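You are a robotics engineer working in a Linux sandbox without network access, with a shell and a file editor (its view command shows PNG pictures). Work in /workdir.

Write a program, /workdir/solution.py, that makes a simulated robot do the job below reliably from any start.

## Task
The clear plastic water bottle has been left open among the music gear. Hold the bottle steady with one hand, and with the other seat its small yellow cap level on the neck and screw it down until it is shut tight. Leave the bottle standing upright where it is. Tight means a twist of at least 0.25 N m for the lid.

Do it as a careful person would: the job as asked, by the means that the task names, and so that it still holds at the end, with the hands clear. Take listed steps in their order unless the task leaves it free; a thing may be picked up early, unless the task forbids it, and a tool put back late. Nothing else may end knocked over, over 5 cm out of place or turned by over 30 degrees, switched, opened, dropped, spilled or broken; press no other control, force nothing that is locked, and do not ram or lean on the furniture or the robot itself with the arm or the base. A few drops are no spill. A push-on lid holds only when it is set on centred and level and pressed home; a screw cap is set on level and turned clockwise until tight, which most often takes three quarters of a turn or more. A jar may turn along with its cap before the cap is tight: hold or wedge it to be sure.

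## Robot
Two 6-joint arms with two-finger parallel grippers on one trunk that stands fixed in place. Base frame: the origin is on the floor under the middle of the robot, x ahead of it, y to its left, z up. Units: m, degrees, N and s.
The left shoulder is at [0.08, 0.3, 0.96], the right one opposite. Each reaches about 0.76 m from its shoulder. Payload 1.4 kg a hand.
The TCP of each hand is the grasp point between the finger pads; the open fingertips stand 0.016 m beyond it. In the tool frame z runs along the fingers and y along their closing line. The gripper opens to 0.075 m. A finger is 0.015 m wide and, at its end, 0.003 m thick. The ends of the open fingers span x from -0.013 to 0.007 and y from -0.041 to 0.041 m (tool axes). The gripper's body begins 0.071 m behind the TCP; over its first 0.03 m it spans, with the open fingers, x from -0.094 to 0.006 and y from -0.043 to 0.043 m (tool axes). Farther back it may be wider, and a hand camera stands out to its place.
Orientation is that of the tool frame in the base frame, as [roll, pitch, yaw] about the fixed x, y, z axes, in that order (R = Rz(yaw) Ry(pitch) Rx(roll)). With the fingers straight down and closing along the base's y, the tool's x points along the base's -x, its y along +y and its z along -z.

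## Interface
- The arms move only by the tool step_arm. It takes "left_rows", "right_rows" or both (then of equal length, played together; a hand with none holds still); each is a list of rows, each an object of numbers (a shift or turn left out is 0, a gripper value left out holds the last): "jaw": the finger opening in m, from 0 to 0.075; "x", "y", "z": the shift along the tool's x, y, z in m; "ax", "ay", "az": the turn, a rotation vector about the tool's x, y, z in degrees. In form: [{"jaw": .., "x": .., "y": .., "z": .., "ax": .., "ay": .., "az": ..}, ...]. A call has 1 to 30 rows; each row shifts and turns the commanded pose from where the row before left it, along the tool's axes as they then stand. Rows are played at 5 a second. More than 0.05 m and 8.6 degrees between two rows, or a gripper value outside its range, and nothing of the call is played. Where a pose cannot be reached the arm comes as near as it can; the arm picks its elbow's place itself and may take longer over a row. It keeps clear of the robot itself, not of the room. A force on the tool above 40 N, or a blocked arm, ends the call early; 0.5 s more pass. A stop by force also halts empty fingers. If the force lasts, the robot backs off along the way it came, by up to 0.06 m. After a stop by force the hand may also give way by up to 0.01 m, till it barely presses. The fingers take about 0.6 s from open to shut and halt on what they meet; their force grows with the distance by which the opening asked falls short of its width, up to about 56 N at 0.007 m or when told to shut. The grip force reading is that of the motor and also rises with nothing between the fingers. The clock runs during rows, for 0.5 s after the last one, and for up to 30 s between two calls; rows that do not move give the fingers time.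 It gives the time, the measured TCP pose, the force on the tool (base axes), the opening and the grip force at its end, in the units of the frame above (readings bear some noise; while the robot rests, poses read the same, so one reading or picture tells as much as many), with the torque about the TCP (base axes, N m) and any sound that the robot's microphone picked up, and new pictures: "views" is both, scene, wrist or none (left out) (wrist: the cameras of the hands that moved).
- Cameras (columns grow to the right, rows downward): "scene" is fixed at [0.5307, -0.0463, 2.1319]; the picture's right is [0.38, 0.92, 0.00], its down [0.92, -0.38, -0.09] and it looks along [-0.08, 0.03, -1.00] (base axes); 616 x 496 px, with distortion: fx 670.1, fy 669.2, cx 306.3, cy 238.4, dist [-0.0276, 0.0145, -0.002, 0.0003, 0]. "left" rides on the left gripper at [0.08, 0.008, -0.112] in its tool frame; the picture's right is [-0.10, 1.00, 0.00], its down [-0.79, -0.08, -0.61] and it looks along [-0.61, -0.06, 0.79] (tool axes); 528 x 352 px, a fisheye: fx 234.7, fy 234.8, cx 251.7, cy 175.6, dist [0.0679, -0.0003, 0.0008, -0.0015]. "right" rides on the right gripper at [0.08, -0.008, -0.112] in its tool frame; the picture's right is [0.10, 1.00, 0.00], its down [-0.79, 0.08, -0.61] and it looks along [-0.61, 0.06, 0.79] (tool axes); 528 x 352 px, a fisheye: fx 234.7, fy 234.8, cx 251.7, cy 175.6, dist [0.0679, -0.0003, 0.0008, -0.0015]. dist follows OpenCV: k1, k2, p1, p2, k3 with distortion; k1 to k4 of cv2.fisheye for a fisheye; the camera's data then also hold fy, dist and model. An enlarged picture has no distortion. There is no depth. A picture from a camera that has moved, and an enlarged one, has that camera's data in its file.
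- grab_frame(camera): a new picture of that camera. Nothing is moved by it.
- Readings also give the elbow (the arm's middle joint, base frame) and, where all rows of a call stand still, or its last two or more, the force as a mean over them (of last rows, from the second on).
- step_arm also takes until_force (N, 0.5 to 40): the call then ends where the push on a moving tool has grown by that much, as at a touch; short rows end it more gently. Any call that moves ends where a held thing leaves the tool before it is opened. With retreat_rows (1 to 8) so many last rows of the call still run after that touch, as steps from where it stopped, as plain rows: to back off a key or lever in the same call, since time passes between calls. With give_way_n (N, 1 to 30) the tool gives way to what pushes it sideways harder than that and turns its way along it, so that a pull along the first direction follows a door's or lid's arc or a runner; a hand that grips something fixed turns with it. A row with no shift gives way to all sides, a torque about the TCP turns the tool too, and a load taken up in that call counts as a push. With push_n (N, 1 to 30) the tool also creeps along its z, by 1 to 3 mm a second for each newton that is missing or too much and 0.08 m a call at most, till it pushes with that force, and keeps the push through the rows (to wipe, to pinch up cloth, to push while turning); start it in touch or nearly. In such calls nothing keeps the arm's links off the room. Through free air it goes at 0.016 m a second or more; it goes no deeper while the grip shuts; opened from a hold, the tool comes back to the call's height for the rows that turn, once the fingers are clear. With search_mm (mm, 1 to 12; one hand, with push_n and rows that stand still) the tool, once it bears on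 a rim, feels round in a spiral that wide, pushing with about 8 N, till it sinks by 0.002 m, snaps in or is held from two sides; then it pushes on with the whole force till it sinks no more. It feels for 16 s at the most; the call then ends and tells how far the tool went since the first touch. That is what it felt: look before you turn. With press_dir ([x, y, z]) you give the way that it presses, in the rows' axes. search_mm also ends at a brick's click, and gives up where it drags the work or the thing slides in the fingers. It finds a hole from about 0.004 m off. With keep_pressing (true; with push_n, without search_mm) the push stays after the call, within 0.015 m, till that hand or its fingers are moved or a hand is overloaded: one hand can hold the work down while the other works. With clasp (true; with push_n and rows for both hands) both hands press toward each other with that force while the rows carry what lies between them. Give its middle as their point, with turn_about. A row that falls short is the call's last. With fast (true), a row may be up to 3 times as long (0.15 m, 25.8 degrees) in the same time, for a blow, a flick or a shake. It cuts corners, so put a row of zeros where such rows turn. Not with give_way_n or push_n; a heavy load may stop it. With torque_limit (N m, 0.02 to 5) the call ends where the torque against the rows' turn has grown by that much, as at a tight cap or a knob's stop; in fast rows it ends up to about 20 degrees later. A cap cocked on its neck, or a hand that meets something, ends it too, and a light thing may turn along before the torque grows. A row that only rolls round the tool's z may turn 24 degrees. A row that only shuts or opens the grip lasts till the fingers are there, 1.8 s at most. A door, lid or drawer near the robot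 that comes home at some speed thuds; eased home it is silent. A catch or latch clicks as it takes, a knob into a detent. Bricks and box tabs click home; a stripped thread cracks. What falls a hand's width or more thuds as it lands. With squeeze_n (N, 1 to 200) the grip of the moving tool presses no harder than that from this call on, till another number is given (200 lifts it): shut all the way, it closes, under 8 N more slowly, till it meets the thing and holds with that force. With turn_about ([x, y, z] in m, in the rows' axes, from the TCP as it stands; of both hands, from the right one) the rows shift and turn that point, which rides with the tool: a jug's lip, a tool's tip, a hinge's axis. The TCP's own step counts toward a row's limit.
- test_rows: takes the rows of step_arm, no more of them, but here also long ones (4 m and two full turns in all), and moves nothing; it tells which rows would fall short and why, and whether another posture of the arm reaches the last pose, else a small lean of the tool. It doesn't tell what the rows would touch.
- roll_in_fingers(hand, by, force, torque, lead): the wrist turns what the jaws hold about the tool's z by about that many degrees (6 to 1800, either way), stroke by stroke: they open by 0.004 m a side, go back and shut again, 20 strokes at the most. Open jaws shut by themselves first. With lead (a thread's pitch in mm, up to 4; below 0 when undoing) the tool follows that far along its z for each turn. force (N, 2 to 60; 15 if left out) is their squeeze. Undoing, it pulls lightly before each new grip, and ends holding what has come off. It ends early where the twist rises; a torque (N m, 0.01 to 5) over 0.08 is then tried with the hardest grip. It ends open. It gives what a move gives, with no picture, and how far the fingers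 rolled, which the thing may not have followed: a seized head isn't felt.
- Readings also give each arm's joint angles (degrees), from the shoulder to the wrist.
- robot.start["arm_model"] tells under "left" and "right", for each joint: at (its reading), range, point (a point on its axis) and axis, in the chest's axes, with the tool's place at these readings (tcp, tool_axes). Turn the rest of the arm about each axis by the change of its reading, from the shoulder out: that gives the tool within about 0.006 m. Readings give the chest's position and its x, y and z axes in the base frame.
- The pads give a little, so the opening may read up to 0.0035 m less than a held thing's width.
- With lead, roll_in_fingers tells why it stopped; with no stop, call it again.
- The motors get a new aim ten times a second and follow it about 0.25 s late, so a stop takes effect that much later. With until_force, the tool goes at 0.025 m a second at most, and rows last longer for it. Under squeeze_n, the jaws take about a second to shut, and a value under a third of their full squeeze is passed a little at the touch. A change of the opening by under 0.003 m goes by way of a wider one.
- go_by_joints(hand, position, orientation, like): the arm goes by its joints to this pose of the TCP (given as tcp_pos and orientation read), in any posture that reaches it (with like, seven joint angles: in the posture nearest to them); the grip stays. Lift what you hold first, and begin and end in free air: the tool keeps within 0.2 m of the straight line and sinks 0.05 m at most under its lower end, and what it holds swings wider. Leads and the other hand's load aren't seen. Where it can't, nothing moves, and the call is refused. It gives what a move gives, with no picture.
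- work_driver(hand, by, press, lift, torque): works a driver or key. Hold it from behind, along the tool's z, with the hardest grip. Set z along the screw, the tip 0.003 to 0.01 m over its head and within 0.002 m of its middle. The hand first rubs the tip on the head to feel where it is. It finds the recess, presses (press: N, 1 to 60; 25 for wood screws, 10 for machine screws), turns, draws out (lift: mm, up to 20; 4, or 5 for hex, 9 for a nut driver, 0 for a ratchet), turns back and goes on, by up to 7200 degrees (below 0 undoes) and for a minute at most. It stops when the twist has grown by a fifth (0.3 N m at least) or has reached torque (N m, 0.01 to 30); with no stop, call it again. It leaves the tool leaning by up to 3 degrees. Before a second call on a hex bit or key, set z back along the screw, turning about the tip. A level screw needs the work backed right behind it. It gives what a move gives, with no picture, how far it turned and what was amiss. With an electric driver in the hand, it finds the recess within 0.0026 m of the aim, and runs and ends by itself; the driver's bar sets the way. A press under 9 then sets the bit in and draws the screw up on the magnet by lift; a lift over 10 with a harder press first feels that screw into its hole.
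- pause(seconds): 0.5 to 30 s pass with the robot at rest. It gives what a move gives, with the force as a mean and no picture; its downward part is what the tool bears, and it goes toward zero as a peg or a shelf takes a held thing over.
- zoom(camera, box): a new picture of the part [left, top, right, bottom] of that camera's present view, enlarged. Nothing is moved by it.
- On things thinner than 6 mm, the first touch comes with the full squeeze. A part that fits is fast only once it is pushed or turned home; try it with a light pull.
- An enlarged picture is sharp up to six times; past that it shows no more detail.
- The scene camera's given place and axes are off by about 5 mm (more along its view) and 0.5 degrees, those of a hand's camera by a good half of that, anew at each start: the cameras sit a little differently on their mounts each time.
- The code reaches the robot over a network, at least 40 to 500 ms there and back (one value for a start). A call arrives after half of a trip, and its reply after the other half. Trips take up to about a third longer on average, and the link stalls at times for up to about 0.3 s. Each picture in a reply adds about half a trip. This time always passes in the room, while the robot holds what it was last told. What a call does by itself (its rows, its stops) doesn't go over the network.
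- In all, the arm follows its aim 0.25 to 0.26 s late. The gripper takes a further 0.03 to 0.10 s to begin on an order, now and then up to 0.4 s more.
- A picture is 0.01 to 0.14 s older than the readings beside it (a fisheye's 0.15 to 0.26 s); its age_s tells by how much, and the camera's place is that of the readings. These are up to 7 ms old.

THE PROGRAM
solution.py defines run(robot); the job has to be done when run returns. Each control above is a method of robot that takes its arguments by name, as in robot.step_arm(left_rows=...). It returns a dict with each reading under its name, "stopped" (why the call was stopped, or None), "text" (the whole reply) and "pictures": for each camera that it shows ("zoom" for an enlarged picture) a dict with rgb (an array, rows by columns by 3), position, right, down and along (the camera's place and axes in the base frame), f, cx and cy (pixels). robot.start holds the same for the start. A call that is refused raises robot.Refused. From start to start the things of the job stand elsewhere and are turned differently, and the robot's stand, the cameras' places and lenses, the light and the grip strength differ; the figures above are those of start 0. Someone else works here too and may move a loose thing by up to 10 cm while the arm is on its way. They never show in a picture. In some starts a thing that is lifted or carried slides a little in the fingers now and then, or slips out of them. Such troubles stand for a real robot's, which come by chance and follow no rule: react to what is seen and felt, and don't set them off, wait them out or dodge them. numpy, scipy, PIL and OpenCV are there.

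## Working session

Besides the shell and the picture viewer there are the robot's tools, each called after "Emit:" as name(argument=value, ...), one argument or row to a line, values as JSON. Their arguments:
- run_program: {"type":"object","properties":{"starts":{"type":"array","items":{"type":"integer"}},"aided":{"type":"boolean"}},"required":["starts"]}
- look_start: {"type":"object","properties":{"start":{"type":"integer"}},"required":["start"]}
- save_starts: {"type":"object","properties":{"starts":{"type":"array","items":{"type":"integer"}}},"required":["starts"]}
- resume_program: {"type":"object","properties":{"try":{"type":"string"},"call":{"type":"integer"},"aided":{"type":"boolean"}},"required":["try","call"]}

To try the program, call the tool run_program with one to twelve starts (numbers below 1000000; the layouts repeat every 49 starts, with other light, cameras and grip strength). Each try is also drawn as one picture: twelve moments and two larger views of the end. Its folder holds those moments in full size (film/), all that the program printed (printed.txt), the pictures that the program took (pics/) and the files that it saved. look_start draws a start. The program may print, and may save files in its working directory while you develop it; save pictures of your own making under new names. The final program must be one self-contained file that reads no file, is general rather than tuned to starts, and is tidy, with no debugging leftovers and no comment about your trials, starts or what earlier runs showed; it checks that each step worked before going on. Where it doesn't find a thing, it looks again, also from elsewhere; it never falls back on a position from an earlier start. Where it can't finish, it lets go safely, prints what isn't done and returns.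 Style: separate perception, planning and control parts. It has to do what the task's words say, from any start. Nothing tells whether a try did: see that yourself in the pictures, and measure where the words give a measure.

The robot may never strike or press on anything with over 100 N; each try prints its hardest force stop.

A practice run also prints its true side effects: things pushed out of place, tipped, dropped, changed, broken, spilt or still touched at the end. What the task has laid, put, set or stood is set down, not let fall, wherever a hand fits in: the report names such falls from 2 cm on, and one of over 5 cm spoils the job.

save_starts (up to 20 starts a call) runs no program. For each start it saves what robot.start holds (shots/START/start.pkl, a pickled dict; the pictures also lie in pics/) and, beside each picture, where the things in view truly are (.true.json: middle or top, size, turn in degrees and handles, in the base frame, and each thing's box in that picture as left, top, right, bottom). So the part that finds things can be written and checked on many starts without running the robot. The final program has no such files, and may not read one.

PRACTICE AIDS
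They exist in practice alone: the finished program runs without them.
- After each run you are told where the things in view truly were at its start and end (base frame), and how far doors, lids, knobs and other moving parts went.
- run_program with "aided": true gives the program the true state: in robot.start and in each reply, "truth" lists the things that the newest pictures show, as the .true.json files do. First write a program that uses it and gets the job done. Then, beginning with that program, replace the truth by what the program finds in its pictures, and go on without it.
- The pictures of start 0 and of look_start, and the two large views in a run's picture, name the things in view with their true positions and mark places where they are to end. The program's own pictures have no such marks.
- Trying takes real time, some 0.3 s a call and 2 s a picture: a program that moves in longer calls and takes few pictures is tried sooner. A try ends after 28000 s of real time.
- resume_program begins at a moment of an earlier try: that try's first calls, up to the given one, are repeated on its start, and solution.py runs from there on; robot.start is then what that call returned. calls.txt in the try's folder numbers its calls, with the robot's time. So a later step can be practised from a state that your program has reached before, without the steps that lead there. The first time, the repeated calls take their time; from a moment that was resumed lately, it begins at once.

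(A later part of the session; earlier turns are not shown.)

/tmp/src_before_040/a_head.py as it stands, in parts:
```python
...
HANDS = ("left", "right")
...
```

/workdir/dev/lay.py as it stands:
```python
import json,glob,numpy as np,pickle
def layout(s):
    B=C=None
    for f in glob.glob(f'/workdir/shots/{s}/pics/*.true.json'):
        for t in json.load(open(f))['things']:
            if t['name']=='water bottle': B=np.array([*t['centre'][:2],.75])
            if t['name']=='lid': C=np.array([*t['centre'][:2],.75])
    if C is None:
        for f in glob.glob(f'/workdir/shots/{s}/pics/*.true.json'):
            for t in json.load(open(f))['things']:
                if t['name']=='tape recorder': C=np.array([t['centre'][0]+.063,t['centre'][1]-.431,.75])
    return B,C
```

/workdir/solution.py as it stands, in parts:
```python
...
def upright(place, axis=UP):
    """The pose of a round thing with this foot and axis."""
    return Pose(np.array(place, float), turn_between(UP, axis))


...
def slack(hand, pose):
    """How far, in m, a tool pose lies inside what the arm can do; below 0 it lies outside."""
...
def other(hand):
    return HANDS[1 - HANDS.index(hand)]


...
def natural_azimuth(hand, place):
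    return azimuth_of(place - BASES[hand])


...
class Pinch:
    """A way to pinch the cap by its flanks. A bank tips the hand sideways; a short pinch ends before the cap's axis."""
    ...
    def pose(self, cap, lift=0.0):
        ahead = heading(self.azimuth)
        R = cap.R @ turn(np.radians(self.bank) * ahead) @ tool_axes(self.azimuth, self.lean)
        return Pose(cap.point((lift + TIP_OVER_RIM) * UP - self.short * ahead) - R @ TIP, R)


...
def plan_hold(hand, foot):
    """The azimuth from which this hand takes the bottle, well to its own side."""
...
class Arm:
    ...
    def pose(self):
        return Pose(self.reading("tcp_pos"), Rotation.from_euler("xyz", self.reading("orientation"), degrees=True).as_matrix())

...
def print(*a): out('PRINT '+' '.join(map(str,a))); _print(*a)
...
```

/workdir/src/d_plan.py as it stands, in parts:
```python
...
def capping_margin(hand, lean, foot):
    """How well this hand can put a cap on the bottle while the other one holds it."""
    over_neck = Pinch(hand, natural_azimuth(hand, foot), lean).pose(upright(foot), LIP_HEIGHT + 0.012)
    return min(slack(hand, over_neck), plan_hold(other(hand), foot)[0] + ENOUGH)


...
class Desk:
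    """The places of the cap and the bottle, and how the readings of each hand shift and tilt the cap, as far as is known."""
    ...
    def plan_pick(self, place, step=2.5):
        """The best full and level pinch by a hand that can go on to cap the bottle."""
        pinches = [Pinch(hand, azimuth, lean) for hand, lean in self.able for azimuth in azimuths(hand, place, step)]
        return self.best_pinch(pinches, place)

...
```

```bash
cd /workdir && sed -n '1,400p' runs/049_start216/trace.txt | awk '$1>=25 && $1<=46' | cut -c1-220; echo; awk '$1>=62 && $1<=95' runs/049_start216/trace.txt | grep -v 'rest\|sight' | cut -c1-220; grep -n "^3[6-9]\|^4[0-2]" runs/049_start216/calls.txt | cut -c1-400
```

```text
 25  25.8 shift 0.001 Pinch(left az-45 l54 b-8 s-1) [673.1 0.3 750.0]
 26  25.8 sight scene ring_outline 0.969 [582.5 -114.3 750.0] [594.5 -110.9 762.7] [582.6 -114.3 750.0]
 27  25.8 sight right label_outline 0.760 [582.5 -114.3 750.0] [575.7 -121.3 755.6] [573.8 -125.1 750.0]
 29  33.3 sight scene ring_outline 0.969 [594.5 -110.9 762.7] [600.4 -108.2 763.1] [582.6 -114.3 750.0]
 30  36.8 low       l p[647.8 -36.3 816.9] e[-1.1 0.8 5.6]  F[-9 4 1] T[-0.04 -0.05 -0.05] g44.1 el28
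 31  36.8 sight scene ring_outline 0.969 [594.5 -110.9 762.7] [600.6 -108.4 763.2] [582.6 -114.3 750.0]
 32  38.4 rest [0.0 -0.1 0.1]
 33  38.4 fit cap_outline 0.856 [652.8 -95.0 762.4] [1.6 -13.2 4.4] [-4.4 1.8]
 33  38.4 replan 0.002 Pinch(left az-47 l54 b-8 s-1) slack 0.002
 35  43.3 rest [0.0 -0.1 0.0]
 36  43.3 fit cap_outline 0.914 [656.6 -96.6 764.6] [3.8 -1.6 2.1] [-4.5 1.3]
 36  43.3 replan 0.001 Pinch(left az-45 l54 b-8 s-1) slack 0.000
 38  46.7 rest [-0.1 0.0 0.2]
 39  46.7 fit cap_side_outline 0.849 [654.5 -96.6 764.0] [-2.1 -0.0 -0.6] [-3.9 0.6]
 39  46.7 replan 0.001 Pinch(left az-45 l54 b-8 s-1) slack 0.002
 40  48.5 STOPPED stopped in row 3 (left hand): the force on the tool passed its limit at 40 N (the readings are from after the stop); the commanded pose is now the measured one
 41  49.8 rest [-0.6 0.4 -1.5]
 42  51.0 rest [-0.1 0.0 0.0]
 43  51.9 anchored [0.4 0.3 -0.1]
 43  51.9 PRINT Setback: stopped in row 3 (left hand): the force on the tool passed its limit at 40 N (the readings are from after the stop); the commanded pose is now the measured one.

 62  70.6 shift 0.001 Pinch(left az-45 l54 b-8 s-1) [673.1 0.3 750.0]
 67  81.0 low       l p[650.7 -34.8 817.5] e[1.8 2.3 6.2]  F[-9 4 1] T[-0.02 -0.06 -0.04] g44.1 el26
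 70  82.8 fit cap_outline 0.869 [652.9 -94.9 762.0] [1.7 -13.1 4.0] [-4.4 1.6]
 70  82.8 replan 0.002 Pinch(left az-47 l54 b-8 s-1) slack 0.002
 74  89.0 fit cap_outline 0.832 [656.8 -97.6 765.1] [3.9 -2.6 3.1] [-3.7 0.6]
 74  89.0 replan -0.000 Pinch(left az-43 l54 b-8 s2) slack 0.001
 78  93.2 fit cap_side_outline 0.883 [657.6 -97.9 763.6] [0.8 -0.3 -1.5] [-3.4 -0.0]
 78  93.2 replan -0.001 Pinch(left az-43 l54 b-8 s2) slack -0.000
 82  97.9 fit cap_side_outline 0.692 [656.4 -95.7 763.7] [-1.1 2.1 0.1] [-3.0 -1.7]
 82  97.9 replan -0.000 Pinch(left az-43 l54 b-8 s2) slack 0.002
 83 100.9 settle [1.9 0.0 2.6]
 84 102.2 settle [0.7 -2.3 1.4]
 85 103.3 at cap    l p[650.5 -86.7 781.7] e[2.6 -1.5 5.9] miss[1.6 0.0 1.3] 0.7 F[-0 -0 -0] T[0.01 -0.07 0.11] g43.8 el16
 87 106.0 pinched   l p[650.9 -87.0 780.8] e[2.0 -1.3 7.2] miss[2.0 -0.3 0.4] 1.0 F[-5 3 2] T[-0.02 -0.09 0.01] g30.9 el17
 89 111.0 TRUTH lid [0.649, -0.081, 0.759] -> [0.674, -0.003, 0.762] tilt 1
 90 112.3 set down  l p[673.3 -7.0 778.9] e[3.7 -0.6 13.7] miss[0.4 -2.1 -1.9] 0.6 F[-7 3 3] T[0.02 0.07 0.07] g30.9 el33
36:36 43.5 s zoom
37:37 45.5 s step_arm
38:38 46.7 s pause
39:39 46.9 s zoom
40:40 48.5 s step_arm
41:41 49.8 s pause
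42:42 51.0 s pause
```

View /workdir/runs/049_start216/film.png

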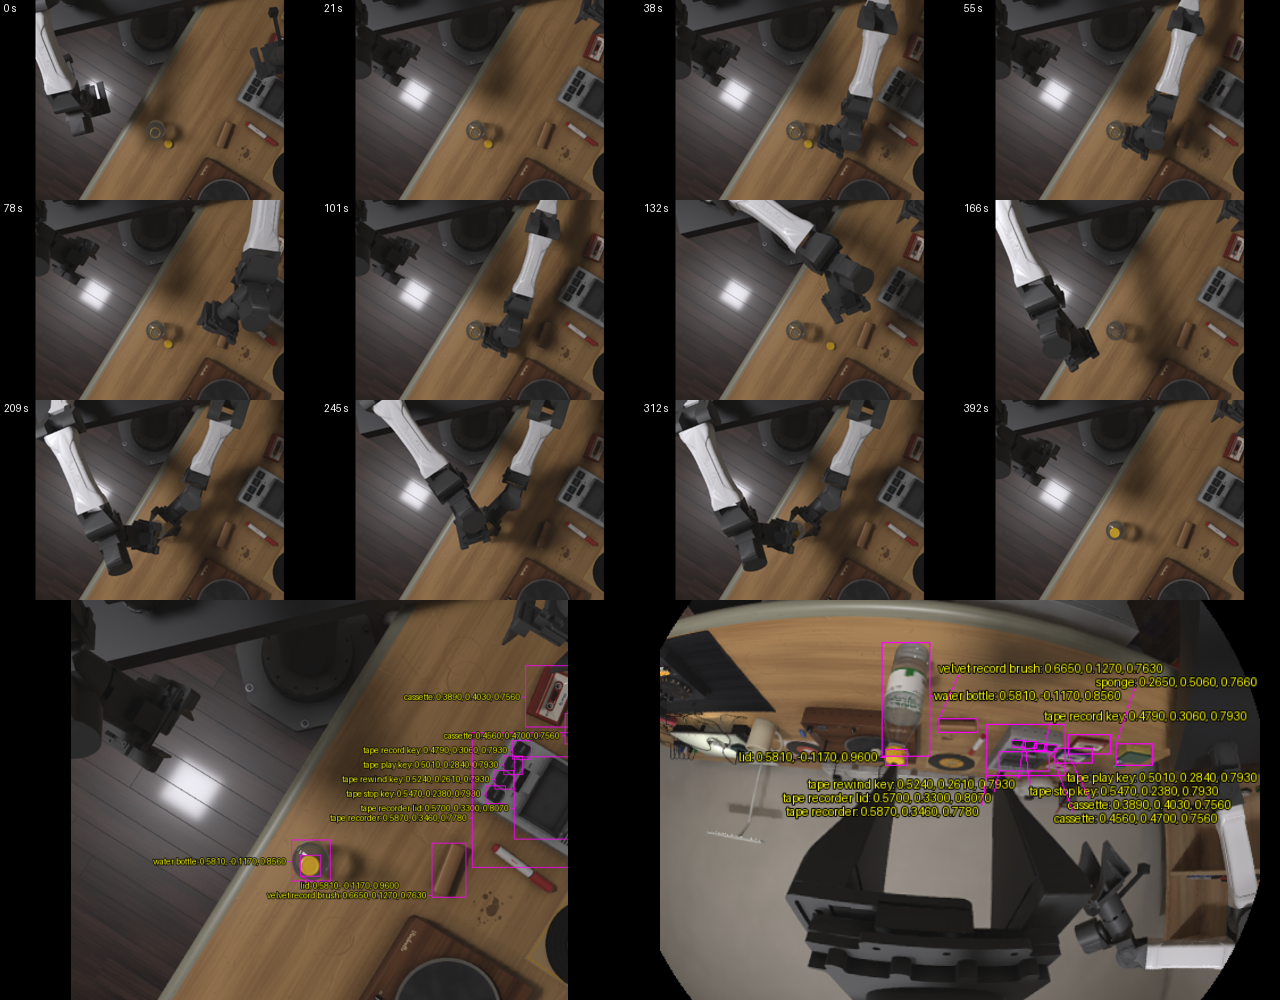

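```bash
cd /workdir && awk '$1>=41 && $1<=82' runs/049_start180/trace.txt | grep -v 'rest\|sight' | cut -c1-220; echo; awk '$1<=35' runs/049_start180/trace.txt | grep -v 'rest' | cut -c1-200
```

```text
 41  37.8 shift 0.011 Pinch(left az-59 l54 b-8 s-1) [667.9 68.8 750.0]
 46  49.0 low       l p[661.7 68.1 816.9] e[1.6 1.4 4.8]  F[9 -1 0] T[0.01 0.07 -0.09] g44.0 el20
 50  51.8 fit cap_outline 0.887 [654.9 56.3 745.4] [-12.9 22.5 -12.6] [3.6 -1.1]
 50  51.8 replan 0.010 Pinch(left az-57 l54 b-8 s-1) slack 0.007
 53  55.4 fit cap_outline 0.840 [656.0 56.1 745.5] [1.1 -0.2 0.1] [3.3 -0.6]
 53  55.4 replan 0.010 Pinch(left az-57 l54 b-8 s-1) slack 0.008
 56  58.9 fit cap_side_outline 0.713 [655.9 57.0 744.6] [-0.1 0.9 -0.9] [3.3 -0.6]
 56  58.9 replan 0.010 Pinch(left az-59 l54 b-8 s-1) slack 0.003
 60  63.9 fit cap_side_outline 0.788 [660.0 59.9 745.5] [4.1 2.8 0.9] [4.0 -4.4]
 60  63.9 replan 0.009 Pinch(left az-59 l54 b-8 s4) slack 0.003
 61  66.5 settle [1.6 0.7 4.2]
 62  67.6 settle [-1.3 -1.3 -3.0]
 63  68.7 at cap    l p[657.7 72.1 763.9] e[2.5 -1.9 5.1] miss[1.9 0.0 0.7] 0.4 F[3 -1 0] T[0.02 0.03 -0.01] g44.0 el17
 65  71.1 pinched   l p[659.7 71.7 762.7] e[3.9 -0.8 6.1] miss[3.9 -0.4 -0.5] 0.9 F[-9 2 2] T[-0.01 -0.06 0.02] g30.8 el15
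 67  74.8 TRUTH lid [0.652, 0.059, 0.76] -> [0.65, 0.093, 0.757] tilt 1
 68  76.3 TRUTH lid [0.65, 0.093, 0.757] -> [0.663, 0.09, 0.757] tilt 2
 68  76.3 set down  l p[665.8 105.2 762.6] e[4.5 -3.0 9.6] miss[6.1 -1.5 -0.1] 1.5 F[-7 0 2] T[0.03 -0.03 0.04] g30.8 el19
 76  87.6 survey cap [673.7 77.8 750.0] | w[581 18 856] y-87 t0 l[662 90 756] y-44 t0
 79  87.6 survey bottle [589.8 6.3 750.0] | w[581 18 856] y-87 t0 l[662 90 756] y-44 t0
 79  87.6 plan 0.030 Pinch(left az-50 l54 b0 s-1)

  1   0.9 anchored [0.0 0.2 -0.1]
  5   6.5 calibrated left 0.999 [-6.9 -0.8 8.1]
  7  10.5 anchored [0.0 0.0 0.0]
 11  15.9 calibrated right 0.998 [-3.8 -0.3 -0.8]
 14  18.9 sight scene cap_outline 0.468 [664.0 52.0 750.0] [652.6 43.0 758.0] [658.4 43.4 750.0]
 15  18.9 sight scene cap_outline 0.520 [773.5 8.5 750.0] [759.1 8.1 780.3] [785.3 8.6 750.0]
 16  18.9 sight scene cap_outline 0.382 [611.5 13.0 750.0] [619.1 14.3 754.3] [622.3 14.4 750.0]
 18  22.3 sight left cap_outline 0.198 [785.3 8.6 750.0] [795.1 13.4 788.7] [783.8 20.9 750.0]
 20  24.3 sight right cap_outline 0.237 [785.3 8.6 750.0] [805.4 5.1 771.8] [798.9 1.0 750.0]
 24  27.3 sight left cap_outline 0.866 [610.0 59.5 750.0] [631.8 42.8 727.3] [640.8 35.5 750.0]
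 26  27.3 sight scene ring_outline 0.322 [494.5 35.5 750.0] [483.8 28.7 757.4] [491.0 26.2 750.0]
 27  27.3 sight scene ring_outline 0.422 [794.5 -350.0 750.0] [805.5 -351.4 754.0] [809.9 -344.6 750.0]
 28  27.3 sight scene ring_outline 0.838 [578.5 5.5 750.0] [601.2 5.8 741.5] [590.8 6.1 750.0]
 29  27.3 sight left label_outline 0.740 [590.8 6.1 750.0] [554.1 11.9 735.0] [563.7 7.8 750.0]
 30  33.5 survey cap [667.9 33.8 750.0] | w[581 18 856] y-87 t0 l[651 57 756] y-45 t0
 32  33.5 sight scene ring_outline 0.332 [494.5 35.5 750.0] [482.9 29.3 758.1] [490.8 26.2 750.0]
 33  33.5 sight scene ring_outline 0.399 [794.5 -350.0 750.0] [800.1 -346.8 758.0] [808.5 -343.8 750.0]
 34  33.5 sight scene ring_outline 0.852 [578.5 4.0 750.0] [600.9 5.2 740.4] [590.9 6.1 750.0]
 34  33.5 survey bottle [590.9 6.1 750.0] | w[581 18 856] y-87 t0 l[651 57 756] y-45 t0
 34  33.5 plan 0.001 Pinch(left az-66 l54 b0 s-1)
 35  33.5 sight scene cap_outline 0.432 [667.9 33.8 750.0] [654.4 43.1 756.1] [658.8 43.4 750.0]
```

```bash
cd /workdir && awk '$1<=36' runs/049_start175/trace.txt | grep -v 'rest' | cut -c1-200; echo; awk '$1>=130 && $1<=160' runs/049_start166/trace.txt | grep -v 'rest' | cut -c1-220
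```

```text
  1   1.0 anchored [0.0 -0.2 0.0]
  5   6.9 calibrated left 0.984 [3.3 -1.1 1.3]
  7  11.2 anchored [0.0 0.0 0.0]
 11  17.1 calibrated right 0.984 [-0.2 -2.2 3.9]
 14  20.6 sight scene cap_outline 0.575 [653.5 -21.5 750.0] [664.6 -15.5 720.4] [650.4 -15.9 750.0]
 15  20.6 sight scene cap_outline 0.217 [547.0 -14.0 750.0] [555.6 -5.1 754.9] [557.7 -5.0 750.0]
 16  20.6 sight scene cap_outline 0.144 [848.5 326.5 750.0] [865.8 328.4 745.6] [863.2 327.4 750.0]
 17  20.6 sight scene cap_outline 0.110 [827.5 349.0 750.0] [823.3 336.9 740.8] [818.0 334.6 750.0]
 19  25.5 sight left cap_outline 0.875 [650.4 -15.9 750.0] [659.4 -13.8 751.3] [658.8 -13.3 750.0]
 19  25.5 survey cap [650.4 -15.9 750.0] | w[548 -1 856] y113 t0 l[651 -14 756] y-45 t0
 21  25.5 sight scene ring_outline 0.273 [734.5 328.0 750.0] [731.3 338.2 752.4] [731.4 337.2 750.0]
 22  25.5 sight scene ring_outline 0.204 [457.0 -17.0 750.0] [465.0 -8.2 748.9] [467.4 -7.7 750.0]
 23  25.5 sight scene ring_outline 0.236 [725.5 265.0 750.0] [735.4 270.5 737.1] [729.4 271.7 750.0]
 24  25.5 sight scene ring_outline 0.173 [794.5 322.0 750.0] [802.1 312.1 753.2] [803.5 311.8 750.0]
 28  32.6 sight left label_outline 0.566 [643.0 -71.0 750.0] [554.2 0.5 794.3] [545.2 8.9 750.0]
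 29  32.6 sight left label_outline 0.740 [547.0 2.5 750.0] [548.9 6.7 755.4] [546.3 8.2 750.0]
 31  32.6 sight scene cap_outline 0.562 [653.5 -21.5 750.0] [664.1 -15.5 721.4] [650.3 -15.9 750.0]
 32  32.6 sight scene cap_outline 0.216 [547.0 -14.0 750.0] [555.8 -5.2 754.4] [557.7 -5.1 750.0]
 33  32.6 sight scene cap_outline 0.141 [848.5 326.5 750.0] [865.8 328.5 745.6] [863.1 327.5 750.0]
 34  32.6 sight scene cap_outline 0.119 [827.5 349.0 750.0] [818.4 338.7 741.7] [813.6 336.6 750.0]
 35  32.6 sight left cap_outline 0.892 [650.3 -15.9 750.0] [658.4 -14.7 752.0] [657.6 -13.9 750.0]
 36  42.4 survey bottle [539.0 6.3 750.0] | w[548 -1 856] y113 t0 l[651 -14 756] y-45 t0
 36  42.4 plan 0.026 Pinch(right az66 l54 b0 s-1)

131 190.3 fit ring_outline 0.966 [606.2 59.3 756.0] [-1.2 0.5 1.0] [1.0 -0.4]
132 190.3 fit cap_side_outline 0.953 [608.2 56.6 981.5] [-0.2 0.5 -0.0] [0.6 -0.2]
132 190.3 neck [-2.0 -1.1 225.5] [-0.4 0.2] h [10.8 0.1 18.3] | w[611 55 857] y135 t0 l[608 52 982] y-50 t1
133 193.4 settle [-0.1 -0.1 6.5]
133 193.4 line up   r p[605.0 51.0 1002.1] e[-0.0 -0.1 6.6] miss[-0.1 -0.1 6.5] 0.9 F[-2 -1 0] T[0.02 -0.05 0.03] g30.4 el3
135 194.7 fit ring_outline 0.950 [606.4 58.7 755.9] [0.2 -0.7 -0.1] [1.0 -0.4]
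136 194.7 fit cap_side_outline 0.924 [610.2 57.5 982.8] [-0.1 -0.2 0.3] [0.0 -0.6]
136 194.7 neck [-0.2 0.4 226.9] [-1.0 -0.2] h [10.7 0.0 18.0] | w[611 55 856] y135 t0 l[610 54 983] y-50 t0
137 198.1 settle [-0.6 -0.9 4.2]
137 198.1 line up   r p[604.8 49.7 999.4] e[-0.6 -0.9 4.3] miss[-0.6 -0.9 4.2] 0.6 F[2 1 0] T[-0.07 0.01 0.00] g30.4 el4
140 200.7 fit ring_outline 0.973 [606.6 57.7 755.9] [0.3 -1.0 0.0] [1.1 -0.3]
141 200.7 fit cap_side_outline 0.958 [609.7 56.4 979.9] [0.1 -0.3 0.0] [0.5 -0.5]
141 200.7 neck [-1.3 -0.2 224.0] [-0.6 -0.2] h [10.7 -0.2 17.9] | w[611 55 856] y135 t0 l[609 54 980] y-50 t1
142 204.0 settle [-1.8 -2.2 -12.5]
142 204.0 line up   r p[604.1 48.1 982.7] e[-1.8 -2.2 -12.5] miss[-1.8 -2.2 -12.5] 1.1 F[6 4 -0] T[-0.07 0.09 -0.04] g30.4 el11
144 205.3 fit ring_outline 1.000 [605.7 54.9 756.3] [-0.9 -2.8 0.4] [0.6 -0.7]
145 205.3 fit cap_side_outline 0.924 [608.9 54.0 962.9] [-0.0 0.1 -0.2] [-0.2 -1.5]
145 205.3 neck [1.1 1.6 206.6] [-0.7 -0.8] h [10.9 -0.2 18.1] | w[609 52 857] y135 t0 l[609 52 963] y-51 t0
146 209.9 TEXT right hand out of reach, approached as far as the arm can: row 12 (row 12: the arm is stretched; short by 0.006 m and 0.0 degrees)
148 212.2 anchored [0.5 -0.5 -0.2]
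148 212.2 settle [-0.1 -1.3 -13.9]
148 212.2 line up   r p[604.4 46.9 982.2] e[0.5 -0.5 -0.2] miss[-0.1 -1.3 -13.9] 0.6 F[-0 -0 -1] T[0.01 -0.14 -0.05] g30.4 el4
150 213.5 fit ring_outline 0.989 [605.8 54.0 756.1] [-1.1 -2.5 -0.2] [0.6 -0.7]
151 213.5 fit cap_side_outline 0.873 [609.2 53.0 962.6] [0.3 0.3 0.2] [-0.2 -1.1]
151 213.5 neck [1.2 1.6 206.5] [-0.8 -0.4] h [10.5 -0.2 18.3] | w[609 51 857] y135 t1 l[608 50 963] y-51 t1
151 213.5 SNAP
152 215.8 aiming -0.01 -0.62 0.15
153 219.8 seated    r p[604.4 47.7 981.3] e[-0.0 0.6 7.4]  F[-4 -2 -1] T[0.05 -0.01 0.00] g30.4 el8
155 221.1 fit ring_outline 0.977 [605.3 53.9 755.2] [-1.6 -1.7 -0.9] [0.7 -0.5]
156 221.1 fit cap_side_outline 0.936 [609.1 53.6 961.8] [-0.4 -0.1 -0.0] [-0.1 -1.2]
156 221.1 neck [1.1 1.6 206.7] [-0.9 -0.6] h [10.7 0.0 18.0] | w[609 52 857] y135 t0 l[609 51 963] y-50 t0
157 223.7   turn 6 T[-0.08 0.13 0.09] F[9 5 4] g30.4 H[-0.13 0.00 0.03]
158 225.1   turn 13 T[-0.05 0.09 0.07] F[7 4 2] g30.4 H[0.00 0.11 0.09]
159 226.5   turn 20 T[-0.06 0.10 0.08] F[7 4 4] g30.4 H[-0.13 0.06 -0.03]
160 227.8   turn 26 T[0.07 -0.04 0.10] F[-7 -6 -1] g30.4 H[-0.04 0.04 -0.01]
```

```bash
cd /workdir && grep -h 'stroke\|line up' runs/049_start166/trace.txt | cut -c1-200; echo; for d in runs/048_start* runs/049_start* runs/047_start*; do echo -n "$d: "; grep -h ' stroke ' $d/trace.txt | head -3 | awk '{printf "%s/az%s/s%s ", $4,$6,$10}'; echo -n " el: "; grep -h 'line up' $d/trace.txt | sed 's/.* el//' | tr '\n' ' '; echo " presses $(grep -c ' seated' $d/trace.txt) lands $(grep -c SNAP $d/trace.txt)"; done
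```

```text
122 173.5 stroke 32.500 az 51 lean 54 slack 1
127 178.1 stroke 32.500 az 51 lean 54 slack 0
129 189.0 line up   r p[603.0 50.0 1001.2] e[-0.8 -0.8 -1.3] miss[-0.7 -0.8 -1.3] 0.3 F[1 -0 -0] T[-0.03 -0.01 0.05] g30.4 el3
133 193.4 line up   r p[605.0 51.0 1002.1] e[-0.0 -0.1 6.6] miss[-0.1 -0.1 6.5] 0.9 F[-2 -1 0] T[0.02 -0.05 0.03] g30.4 el3
137 198.1 line up   r p[604.8 49.7 999.4] e[-0.6 -0.9 4.3] miss[-0.6 -0.9 4.2] 0.6 F[2 1 0] T[-0.07 0.01 0.00] g30.4 el4
142 204.0 line up   r p[604.1 48.1 982.7] e[-1.8 -2.2 -12.5] miss[-1.8 -2.2 -12.5] 1.1 F[6 4 -0] T[-0.07 0.09 -0.04] g30.4 el11
148 212.2 line up   r p[604.4 46.9 982.2] e[0.5 -0.5 -0.2] miss[-0.1 -1.3 -13.9] 0.6 F[-0 -0 -1] T[0.01 -0.14 -0.05] g30.4 el4
166 233.9 stroke 47.500 az 65 lean 62 slack 20
185 263.0 stroke 52.500 az 69 lean 62 slack 19
206 295.3 stroke 52.500 az 69 lean 62 slack 20
227 326.9 stroke 52.500 az 69 lean 62 slack 19
247 356.8 stroke 52.500 az 69 lean 62 slack 20

runs/048_start23: 70.000/az-10/s59 70.000/az-9/s51 70.000/az-9/s54  el: 50 53 54 54  presses 3 lands 3
runs/048_start25: 70.000/az78/s44 70.000/az80/s37 70.000/az80/s42  el: 44 47 47  presses 2 lands 2
runs/048_start26: 57.500/az-14/s52 52.500/az-16/s51 55.000/az-16/s54  el: 51 54 55 54 53 55  presses 4 lands 4
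runs/048_start34: 70.000/az-6/s152 70.000/az-4/s137 70.000/az-4/s149  el: 85 88  presses 1 lands 1
runs/048_start35: 47.500/az66/s22 32.500/az52/s13 57.500/az73/s18  el: 25  presses 1 lands 1
runs/048_start36: 57.500/az-13/s49 57.500/az-14/s46 57.500/az-13/s49  el: 49 51 51 51  presses 3 lands 3
runs/048_start37: 57.500/az68/s20 65.000/az70/s21 65.000/az70/s21  el: 32 36 33  presses 3 lands 3
runs/048_start38: 70.000/az81/s54 70.000/az81/s47 70.000/az80/s51  el: 49 54  presses 1 lands 1
runs/048_start40: 70.000/az75/s93 70.000/az76/s105 70.000/az76/s105  el: 74 77 77 78 77  presses 4 lands 4
runs/048_start43: 60.000/az-15/s35 57.500/az-15/s38 67.500/az-17/s72  el: 43 46  presses 2 lands 1
runs/048_start44: 70.000/az71/s118 70.000/az72/s109 70.000/az72/s119  el: 76 79  presses 1 lands 1
runs/048_start48: 55.000/az72/s19 47.500/az64/s21 62.500/az80/s23  el: 32 36  presses 1 lands 1
runs/049_start152: 70.000/az-3/s104 70.000/az-4/s96 70.000/az-4/s102  el: 70 73 74 73  presses 3 lands 3
runs/049_start155: 50.000/az-10/s59 52.500/az-7/s54 50.000/az-8/s53  el: 53 54 54 55  presses 3 lands 3
runs/049_start166: 32.500/az51/s1 32.500/az51/s0 47.500/az65/s20  el: 3 3 4 11 4  presses 1 lands 1
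runs/049_start167: 70.000/az74/s28 67.500/az73/s20 70.000/az75/s24  el: 31 36  presses 1 lands 1
runs/049_start171: 70.000/az70/s32 65.000/az70/s23 70.000/az72/s20  el: 34 37  presses 1 lands 1
runs/049_start175: 70.000/az83/s18 67.500/az79/s21 67.500/az79/s23  el: 33 38 37  presses 2 lands 2
runs/049_start177: 70.000/az77/s71 70.000/az79/s59 70.000/az78/s69  el: 55 57  presses 1 lands 1
runs/049_start180: 50.000/az-11/s44 42.500/az-13/s35 62.500/az-13/s85  el: 42 47  presses 2 lands 1
runs/049_start186: 70.000/az-4/s115 70.000/az-4/s100 70.000/az-4/s108  el: 72 74  presses 1 lands 1
runs/049_start188: 70.000/az-2/s117 70.000/az-2/s115 70.000/az-2/s126  el: 77 79  presses 1 lands 1
runs/049_start193: 62.500/az77/s18 52.500/az70/s21 70.000/az86/s26  el: 32 36  presses 1 lands 1
runs/049_start216: 70.000/az73/s22 67.500/az73/s21 67.500/az73/s21  el: 32 36 35  presses 2 lands 2
runs/047_start117: 52.500/az-9/s53 47.500/az-11/s47 65.000/az-11/s99  el: 49 52  presses 1 lands 1
runs/047_start118: 70.000/az74/s24 70.000/az73/s24 70.000/az75/s28  el: 34 37  presses 1 lands 1
runs/047_start57: 47.500/az-10/s56 45.000/az-10/s49 60.000/az-11/s93  el: 49 53  presses 1 lands 1
runs/047_start68: 55.000/az-9/s54 50.000/az-9/s47 65.000/az-9/s93  el: 49 53  presses 2 lands 1
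runs/047_start69: 70.000/az74/s24 70.000/az75/s18 67.500/az73/s25  el: 30 32 38  presses 2 lands 2
runs/047_start73: 70.000/az72/s26 65.000/az70/s22 65.000/az70/s23  el: 34 38 37  presses 2 lands 2
```

```bash
cd /workdir && grep -h 'survey\| plan \|shift' runs/049_start166/trace.txt | cut -c1-160; awk '$1>=118 && $1<=129' runs/049_start166/trace.txt | grep -v rest | cut -c1-200; cat > /tmp/t1.py <<'E'
import sys; sys.path.insert(0,'/workdir')
import solution as S, numpy as np
for foot in ([.611,.055,.75],[.603,.05,.75],[.597,.065,.75],[.59,-.136,.75],[.582,-.117,.75],[.62,0,.75],[.60,0,.75]):
    foot=np.array(foot)
    print(foot)
    for h in S.HANDS:
        print('  ',h,[ '%.0f'%(1e3*S.slack(h,S.Pinch(h,S.natural_azimuth(h,foot),l).pose(S.upright(foot),S.LIP_HEIGHT+.012))) for l in S.PICK_LEANS],'hold by other %.0f az %.0f'%(1e3*S.plan_hold(S.other(h),foot)[0],S.plan_hold(S.other(h),foot)[1]))
E
python3 /tmp/t1.py
```

```text
 14  19.6 survey cap [673.4 12.8 750.0] | w[611 55 856] y135 t0 l[686 21 756] y-45 t0
 16  19.6 survey bottle [601.3 47.3 750.0] | w[611 55 856] y135 t0 l[686 21 756] y-45 t0
 16  19.6 plan -0.003 Pinch(right az57 l54 b0 s-1)
 24  27.5 shift 0.007 Pinch(right az50 l54 b8 s-1) [673.4 -22.2 750.0]
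 37  48.5 survey cap [673.4 12.8 750.0] | w[611 55 856] y135 t0 l[686 21 756] y-45 t0
 39  48.5 survey bottle [601.3 47.3 750.0] | w[611 55 856] y135 t0 l[686 21 756] y-45 t0
 39  48.5 plan -0.009 Pinch(right az45 l54 b0 s-1)
 47  56.1 shift -0.000 Pinch(right az40 l54 b8 s-1) [631.0 -29.7 750.0]
 80 110.1 survey cap [634.4 -29.5 750.0] | w[611 55 856] y135 t0 l[646 -21 756] y-44 t0
 82 110.1 survey bottle [601.3 47.3 750.0] | w[611 55 856] y135 t0 l[646 -21 756] y-44 t0
 82 110.1 plan 0.030 Pinch(right az60 l54 b0 s-1)
118 166.8 fit bottle_outline 0.798 [607.3 60.4 756.9] [-1.0 -3.6 1.1] [-2.8 -1.6]
120 170.8 at bottle l p[605.2 55.9 857.8] e[0.7 1.5 6.5] miss[1.3 -0.3 1.0] 0.4 F[-3 2 2] T[0.01 -0.09 -0.03] g75.0 el92
122 173.5 holding   l p[605.4 56.1 858.6] e[-0.7 0.5 -0.5]  F[1 -0 -0] T[-0.02 -0.02 -0.01] g60.9 el92
122 173.5 stroke 32.500 az 51 lean 54 slack 1
126 178.1 fit ring_outline 0.784 [607.3 58.8 755.0] [-4.3 -1.6 1.7] [0.4 -0.5]
127 178.1 fit cap_side_outline 0.944 [579.9 36.3 992.5] [0.5 1.4 -3.3] [0.7 -0.0]
127 178.1 neck [-29.3 -20.6 237.5] [0.3 0.4] h [10.9 -0.3 18.1] | w[611 55 857] y135 t0 l[581 33 995] y-50 t1
127 178.1 stroke 32.500 az 51 lean 54 slack 0
129 189.0 line up   r p[603.0 50.0 1001.2] e[-0.8 -0.8 -1.3] miss[-0.7 -0.8 -1.3] 0.3 F[1 -0 -0] T[-0.03 -0.01 0.05] g30.4 el3
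[0.6 0.1 0.8]
   left ['16', '38', '56'] hold by other 30 az 53
   right ['-50', '-50', '9'] hold by other 30 az -44
[0.6 0.1 0.8]
   left ['21', '43', '61'] hold by other 30 az 53
   right ['-50', '-0', '18'] hold by other 30 az -45
[0.6 0.1 0.8]
   left ['31', '53', '71'] hold by other 30 az 54
   right ['-50', '-3', '15'] hold by other 30 az -44
[ 0.6 -0.1  0.8]
   left ['-50', '-50', '-50'] hold by other 30 az 37
   right ['58', '81', '99'] hold by other 30 az -59
[ 0.6 -0.1  0.8]
   left ['-50', '-50', '-3'] hold by other 30 az 39
   right ['59', '82', '100'] hold by other 30 az -59
[0.6 0.  0.8]
   left ['-50', '10', '27'] hold by other 30 az 48
   right ['-50', '10', '27'] hold by other 30 az -48
[0.6 0.  0.8]
   left ['3', '25', '43'] hold by other 30 az 49
   right ['3', '25', '43'] hold by other 30 az -49
```

```bash
cd /workdir && cat dev/t_m5.py; echo ------; cat dev/ed.py; ls dev shots | head -120
```

```text
import sys,time; sys.path.insert(0,'dev')
def say(*a,**k): pass
for f in ('a_head','b_percep','c_kin','d_plan'): exec(open(f'src/{f}.py').read())
from lay import layout
for s in map(int,sys.argv[1:]):
    foot,C=layout(s); print(s,end=': ')
    for e in ((0,0),(10,0),(8,-8),(8,8),(-8,0),(14,-5)):
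        e=np.array([*e,0])/1e3; D=Desk(C+e,foot+e,{})
        w,p=D.plan_pick(C+e); v,q=D.plan_shift(); spot=D.plan_spot(q,lambda way:True) if w<ENOUGH and v>=max(w+.002,SCANT) else None
        print(('pick %s%d %d'%(p.hand[0],p.azimuth,w*1e3) if w>=SCANT else 'NONE %d %d'%(w*1e3,v*1e3)) if spot is None else 'shift %s%d b%d s%d %d'%(q.hand[0],q.azimuth,q.bank,q.short*1e3,v*1e3),end=' | ')
    print()
------
def sub(path, old, new, count=1):
    s=open(path).read(); assert old in s, (path, old[:70]); open(path,'w').write(s.replace(old,new,count))
def between(path, a, b, new):
    s=open(path).read(); i=s.index(a); j=s.index(b,i) if b else len(s); open(path,'w').write(s[:i]+new+s[j:])
A,P,K,D,E,J=('src/%s.py'%n for n in('a_head','b_percep','c_kin','d_plan','e_ctrl','f_job'))
dev:
build.sh
cases.py
dbg.py
e1.py
e10.py
e11.py
e12.py
e2.py
e3.py
e4.py
e5.py
e6.py
e7.py
e8.py
e9.py
ed.py
feat.py
fingers.py
kin.py
last.sh
lay.py
lib0.py
m1.png
m2.png
mont.py
ov.py
pics.py
pinchsteps.py
reach.py
rect.py
resume.sh
safe_024.py
show.py
stop.py
sum.sh
summ.py
t.png
t_b.py
t_desk.py
t_fit.py
t_leads.py
t_leads2.py
t_look.py
t_m.py
t_m2.py
t_m3.py
t_m4.py
t_m5.py
t_ov2.py
t_plan.py
t_s20.py
t_search.py
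t_seat.py
t_side.py
t_spots.py
t_top.py
t_var.py
t_var2.py
tile.py
x1.py
x2.py
x3.py
x4.py
x5.py
x_bank.py
x_drag.py
x_stop_lower.py

shots:
0
1
10
11
12
13
14
15
16
17
18
19
2
20
21
22
23
24
25
26
27
28
29
3
30
31
32
33
34
35
36
37
38
39
4
40
41
42
43
44
45
46
47
48
49
5
50
51
52
53
```

```bash
cd /workdir && cp -r src /tmp/src_049 && cat > dev/t_m6.py <<'E'
import sys,time; sys.path.insert(0,'dev')
def say(*a,**k): pass
for f in ('a_head','b_percep','c_kin','d_plan'): exec(open(f'src/{f}.py').read())
from lay import layout
for s in range(49):
    foot,C=layout(s); print('%2d'%s,end=': ')
    print('cap margins',[ '%4.0f'%(1e3*capping_margin(h,54,foot)) for h in HANDS],end=' ')
    for e in ((0,0),(-10,-8),(-10,8)):
        e=np.array([*e,0])/1e3; D=Desk(C+e,foot+e,{})
        w,p=D.plan_pick(C+e)
        print('%s l%d pick %3d cap %3d'%(p.hand[0],p.lean,w*1e3,1e3*capping_margin(p.hand,p.lean,foot)),end=' | ')
    print()
E
python3 dev/t_m6.py
```

```text
 0: cap margins ['  42', '  42'] r l54 pick  28 cap  41 | r l54 pick  30 cap  41 | r l54 pick  30 cap  41 | 
 1: cap margins ['  42', '  41'] r l54 pick  65 cap  40 | r l54 pick  78 cap  40 | r l54 pick  70 cap  40 | 
 2: cap margins ['  42', '  42'] l l54 pick  34 cap  41 | l l54 pick  36 cap  41 | l l54 pick  33 cap  41 | 
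 3: cap margins ['  42', '  42'] r l54 pick  47 cap  41 | r l54 pick  59 cap  41 | r l54 pick  54 cap  41 | 
 4: cap margins ['  42', '  42'] r l54 pick  30 cap  41 | r l54 pick  30 cap  41 | r l54 pick  30 cap  41 | 
 5: cap margins ['  42', ' -50'] l l54 pick  14 cap  41 | l l54 pick  14 cap  41 | l l54 pick  15 cap  41 | 
 6: cap margins ['  42', '  42'] r l54 pick  18 cap  41 | r l54 pick  31 cap  41 | l l54 pick  25 cap  41 | 
 7: cap margins ['  42', '  42'] l l54 pick  22 cap  41 | l l54 pick  24 cap  41 | l l54 pick  25 cap  41 | 
 8: cap margins ['  42', '  15'] l l54 pick -15 cap  41 | r l54 pick  13 cap  14 | l l54 pick -11 cap  41 | 
 9: cap margins ['  41', '  42'] l l54 pick  39 cap  41 | l l54 pick  40 cap  41 | l l54 pick  39 cap  41 | 
10: cap margins ['  42', '  42'] r l54 pick  30 cap  41 | r l54 pick  32 cap  41 | r l54 pick  31 cap  41 | 
11: cap margins ['  42', '  42'] r l54 pick  47 cap  41 | r l54 pick  58 cap  41 | r l54 pick  54 cap  41 | 
12: cap margins ['  42', '  40'] r l54 pick  80 cap  40 | r l54 pick  93 cap  40 | r l54 pick  85 cap  40 | 
13: cap margins ['  42', '  41'] l l54 pick  20 cap  41 | r l54 pick  31 cap  41 | l l54 pick  27 cap  41 | 
14: cap margins ['  42', '  40'] r l54 pick  80 cap  40 | r l54 pick  86 cap  40 | r l54 pick  85 cap  40 | 
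15: cap margins ['  42', '  42'] r l54 pick  47 cap  41 | r l54 pick  60 cap  41 | r l54 pick  54 cap  41 | 
16: cap margins ['  42', '  42'] r l54 pick  18 cap  41 | r l54 pick  31 cap  41 | l l54 pick  25 cap  41 | 
17: cap margins ['  42', '  41'] l l54 pick  20 cap  41 | r l54 pick  31 cap  40 | l l54 pick  26 cap  41 | 
18: cap margins ['  42', '  42'] r l54 pick  65 cap  41 | r l54 pick  66 cap  41 | r l54 pick  67 cap  41 | 
19: cap margins ['  42', '   9'] l l54 pick -21 cap  41 | r l54 pick  -1 cap   8 | l l54 pick -15 cap  41 | 
20: cap margins ['  -3', '  42'] r l54 pick -12 cap  41 | r l54 pick -12 cap  41 | r l54 pick -12 cap  41 | 
21: cap margins ['  42', '  42'] r l54 pick  31 cap  41 | r l54 pick  31 cap  41 | r l54 pick  30 cap  41 | 
22: cap margins ['  42', '  42'] l l54 pick  22 cap  41 | l l54 pick  24 cap  41 | l l54 pick  24 cap  41 | 
23: cap margins ['  41', '  42'] l l54 pick  43 cap  40 | l l54 pick  44 cap  40 | l l54 pick  43 cap  40 | 
24: cap margins [' -50', '  42'] r l54 pick  -7 cap  41 | r l54 pick  -4 cap  41 | r l54 pick  -6 cap  41 | 
25: cap margins ['  42', '  42'] r l54 pick  33 cap  41 | r l54 pick  33 cap  41 | r l54 pick  34 cap  41 | 
26: cap margins ['  42', '  42'] l l54 pick  36 cap  41 | l l54 pick  40 cap  41 | l l54 pick  39 cap  41 | 
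27: cap margins ['  42', '  35'] r l54 pick  22 cap  34 | r l54 pick  25 cap  34 | r l54 pick  24 cap  34 | 
28: cap margins ['  42', '  42'] r l54 pick  16 cap  41 | r l54 pick  18 cap  41 | r l54 pick  18 cap  41 | 
29: cap margins ['  40', '  41'] l l54 pick  31 cap  40 | l l54 pick  33 cap  40 | l l54 pick  31 cap  40 | 
30: cap margins ['  42', '  41'] r l54 pick  18 cap  40 | r l54 pick  31 cap  40 | r l54 pick  23 cap  40 | 
31: cap margins ['  42', '  41'] r l54 pick  65 cap  40 | r l54 pick  78 cap  40 | r l54 pick  70 cap  40 | 
32: cap margins ['  42', ' -50'] l l54 pick  26 cap  41 | l l54 pick  29 cap  41 | l l54 pick  30 cap  41 | 
33: cap margins ['  42', '  42'] l l54 pick  10 cap  41 | l l54 pick  13 cap  41 | l l54 pick  14 cap  41 | 
34: cap margins ['  42', '  41'] l l54 pick  29 cap  41 | r l54 pick  31 cap  41 | l l54 pick  31 cap  41 | 
35: cap margins ['  42', '  20'] r l54 pick  30 cap  19 | r l54 pick  30 cap  19 | r l54 pick  31 cap  19 | 
36: cap margins ['  42', '  42'] l l54 pick  33 cap  41 | l l54 pick  33 cap  41 | l l54 pick  32 cap  41 | 
37: cap margins ['   2', '  42'] r l54 pick  26 cap  41 | r l54 pick  30 cap  41 | r l54 pick  27 cap  41 | 
38: cap margins ['  42', '  42'] r l54 pick  25 cap  41 | r l54 pick  27 cap  41 | r l54 pick  26 cap  41 | 
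39: cap margins ['  42', '  17'] l l54 pick  17 cap  41 | r l54 pick  31 cap  16 | l l54 pick  24 cap  41 | 
40: cap margins ['  41', '  42'] r l54 pick  30 cap  41 | r l54 pick  30 cap  41 | r l54 pick  31 cap  41 | 
41: cap margins ['  42', '  29'] r l54 pick  18 cap  29 | r l54 pick  31 cap  29 | r l54 pick  23 cap  29 | 
42: cap margins ['  41', '  41'] r l54 pick  41 cap  40 | r l54 pick  41 cap  40 | r l54 pick  43 cap  40 | 
43: cap margins ['  42', '  42'] l l54 pick  31 cap  41 | l l54 pick  30 cap  41 | l l54 pick  31 cap  41 | 
44: cap margins ['  41', '  41'] r l54 pick  74 cap  41 | r l54 pick  73 cap  41 | r l54 pick  76 cap  41 | 
45: cap margins ['  42', '  41'] r l54 pick  61 cap  40 | r l54 pick  61 cap  40 | r l54 pick  62 cap  40 | 
46: cap margins ['  42', '  41'] r l54 pick  65 cap  41 | r l54 pick  74 cap  41 | r l54 pick  70 cap  41 | 
47: cap margins ['  40', '  41'] l l54 pick  45 cap  40 | l l54 pick  47 cap  40 | l l54 pick  45 cap  40 | 
48: cap margins ['  42', '  42'] r l54 pick  45 cap  41 | r l54 pick  45 cap  41 | r l54 pick  46 cap  41 | 
```

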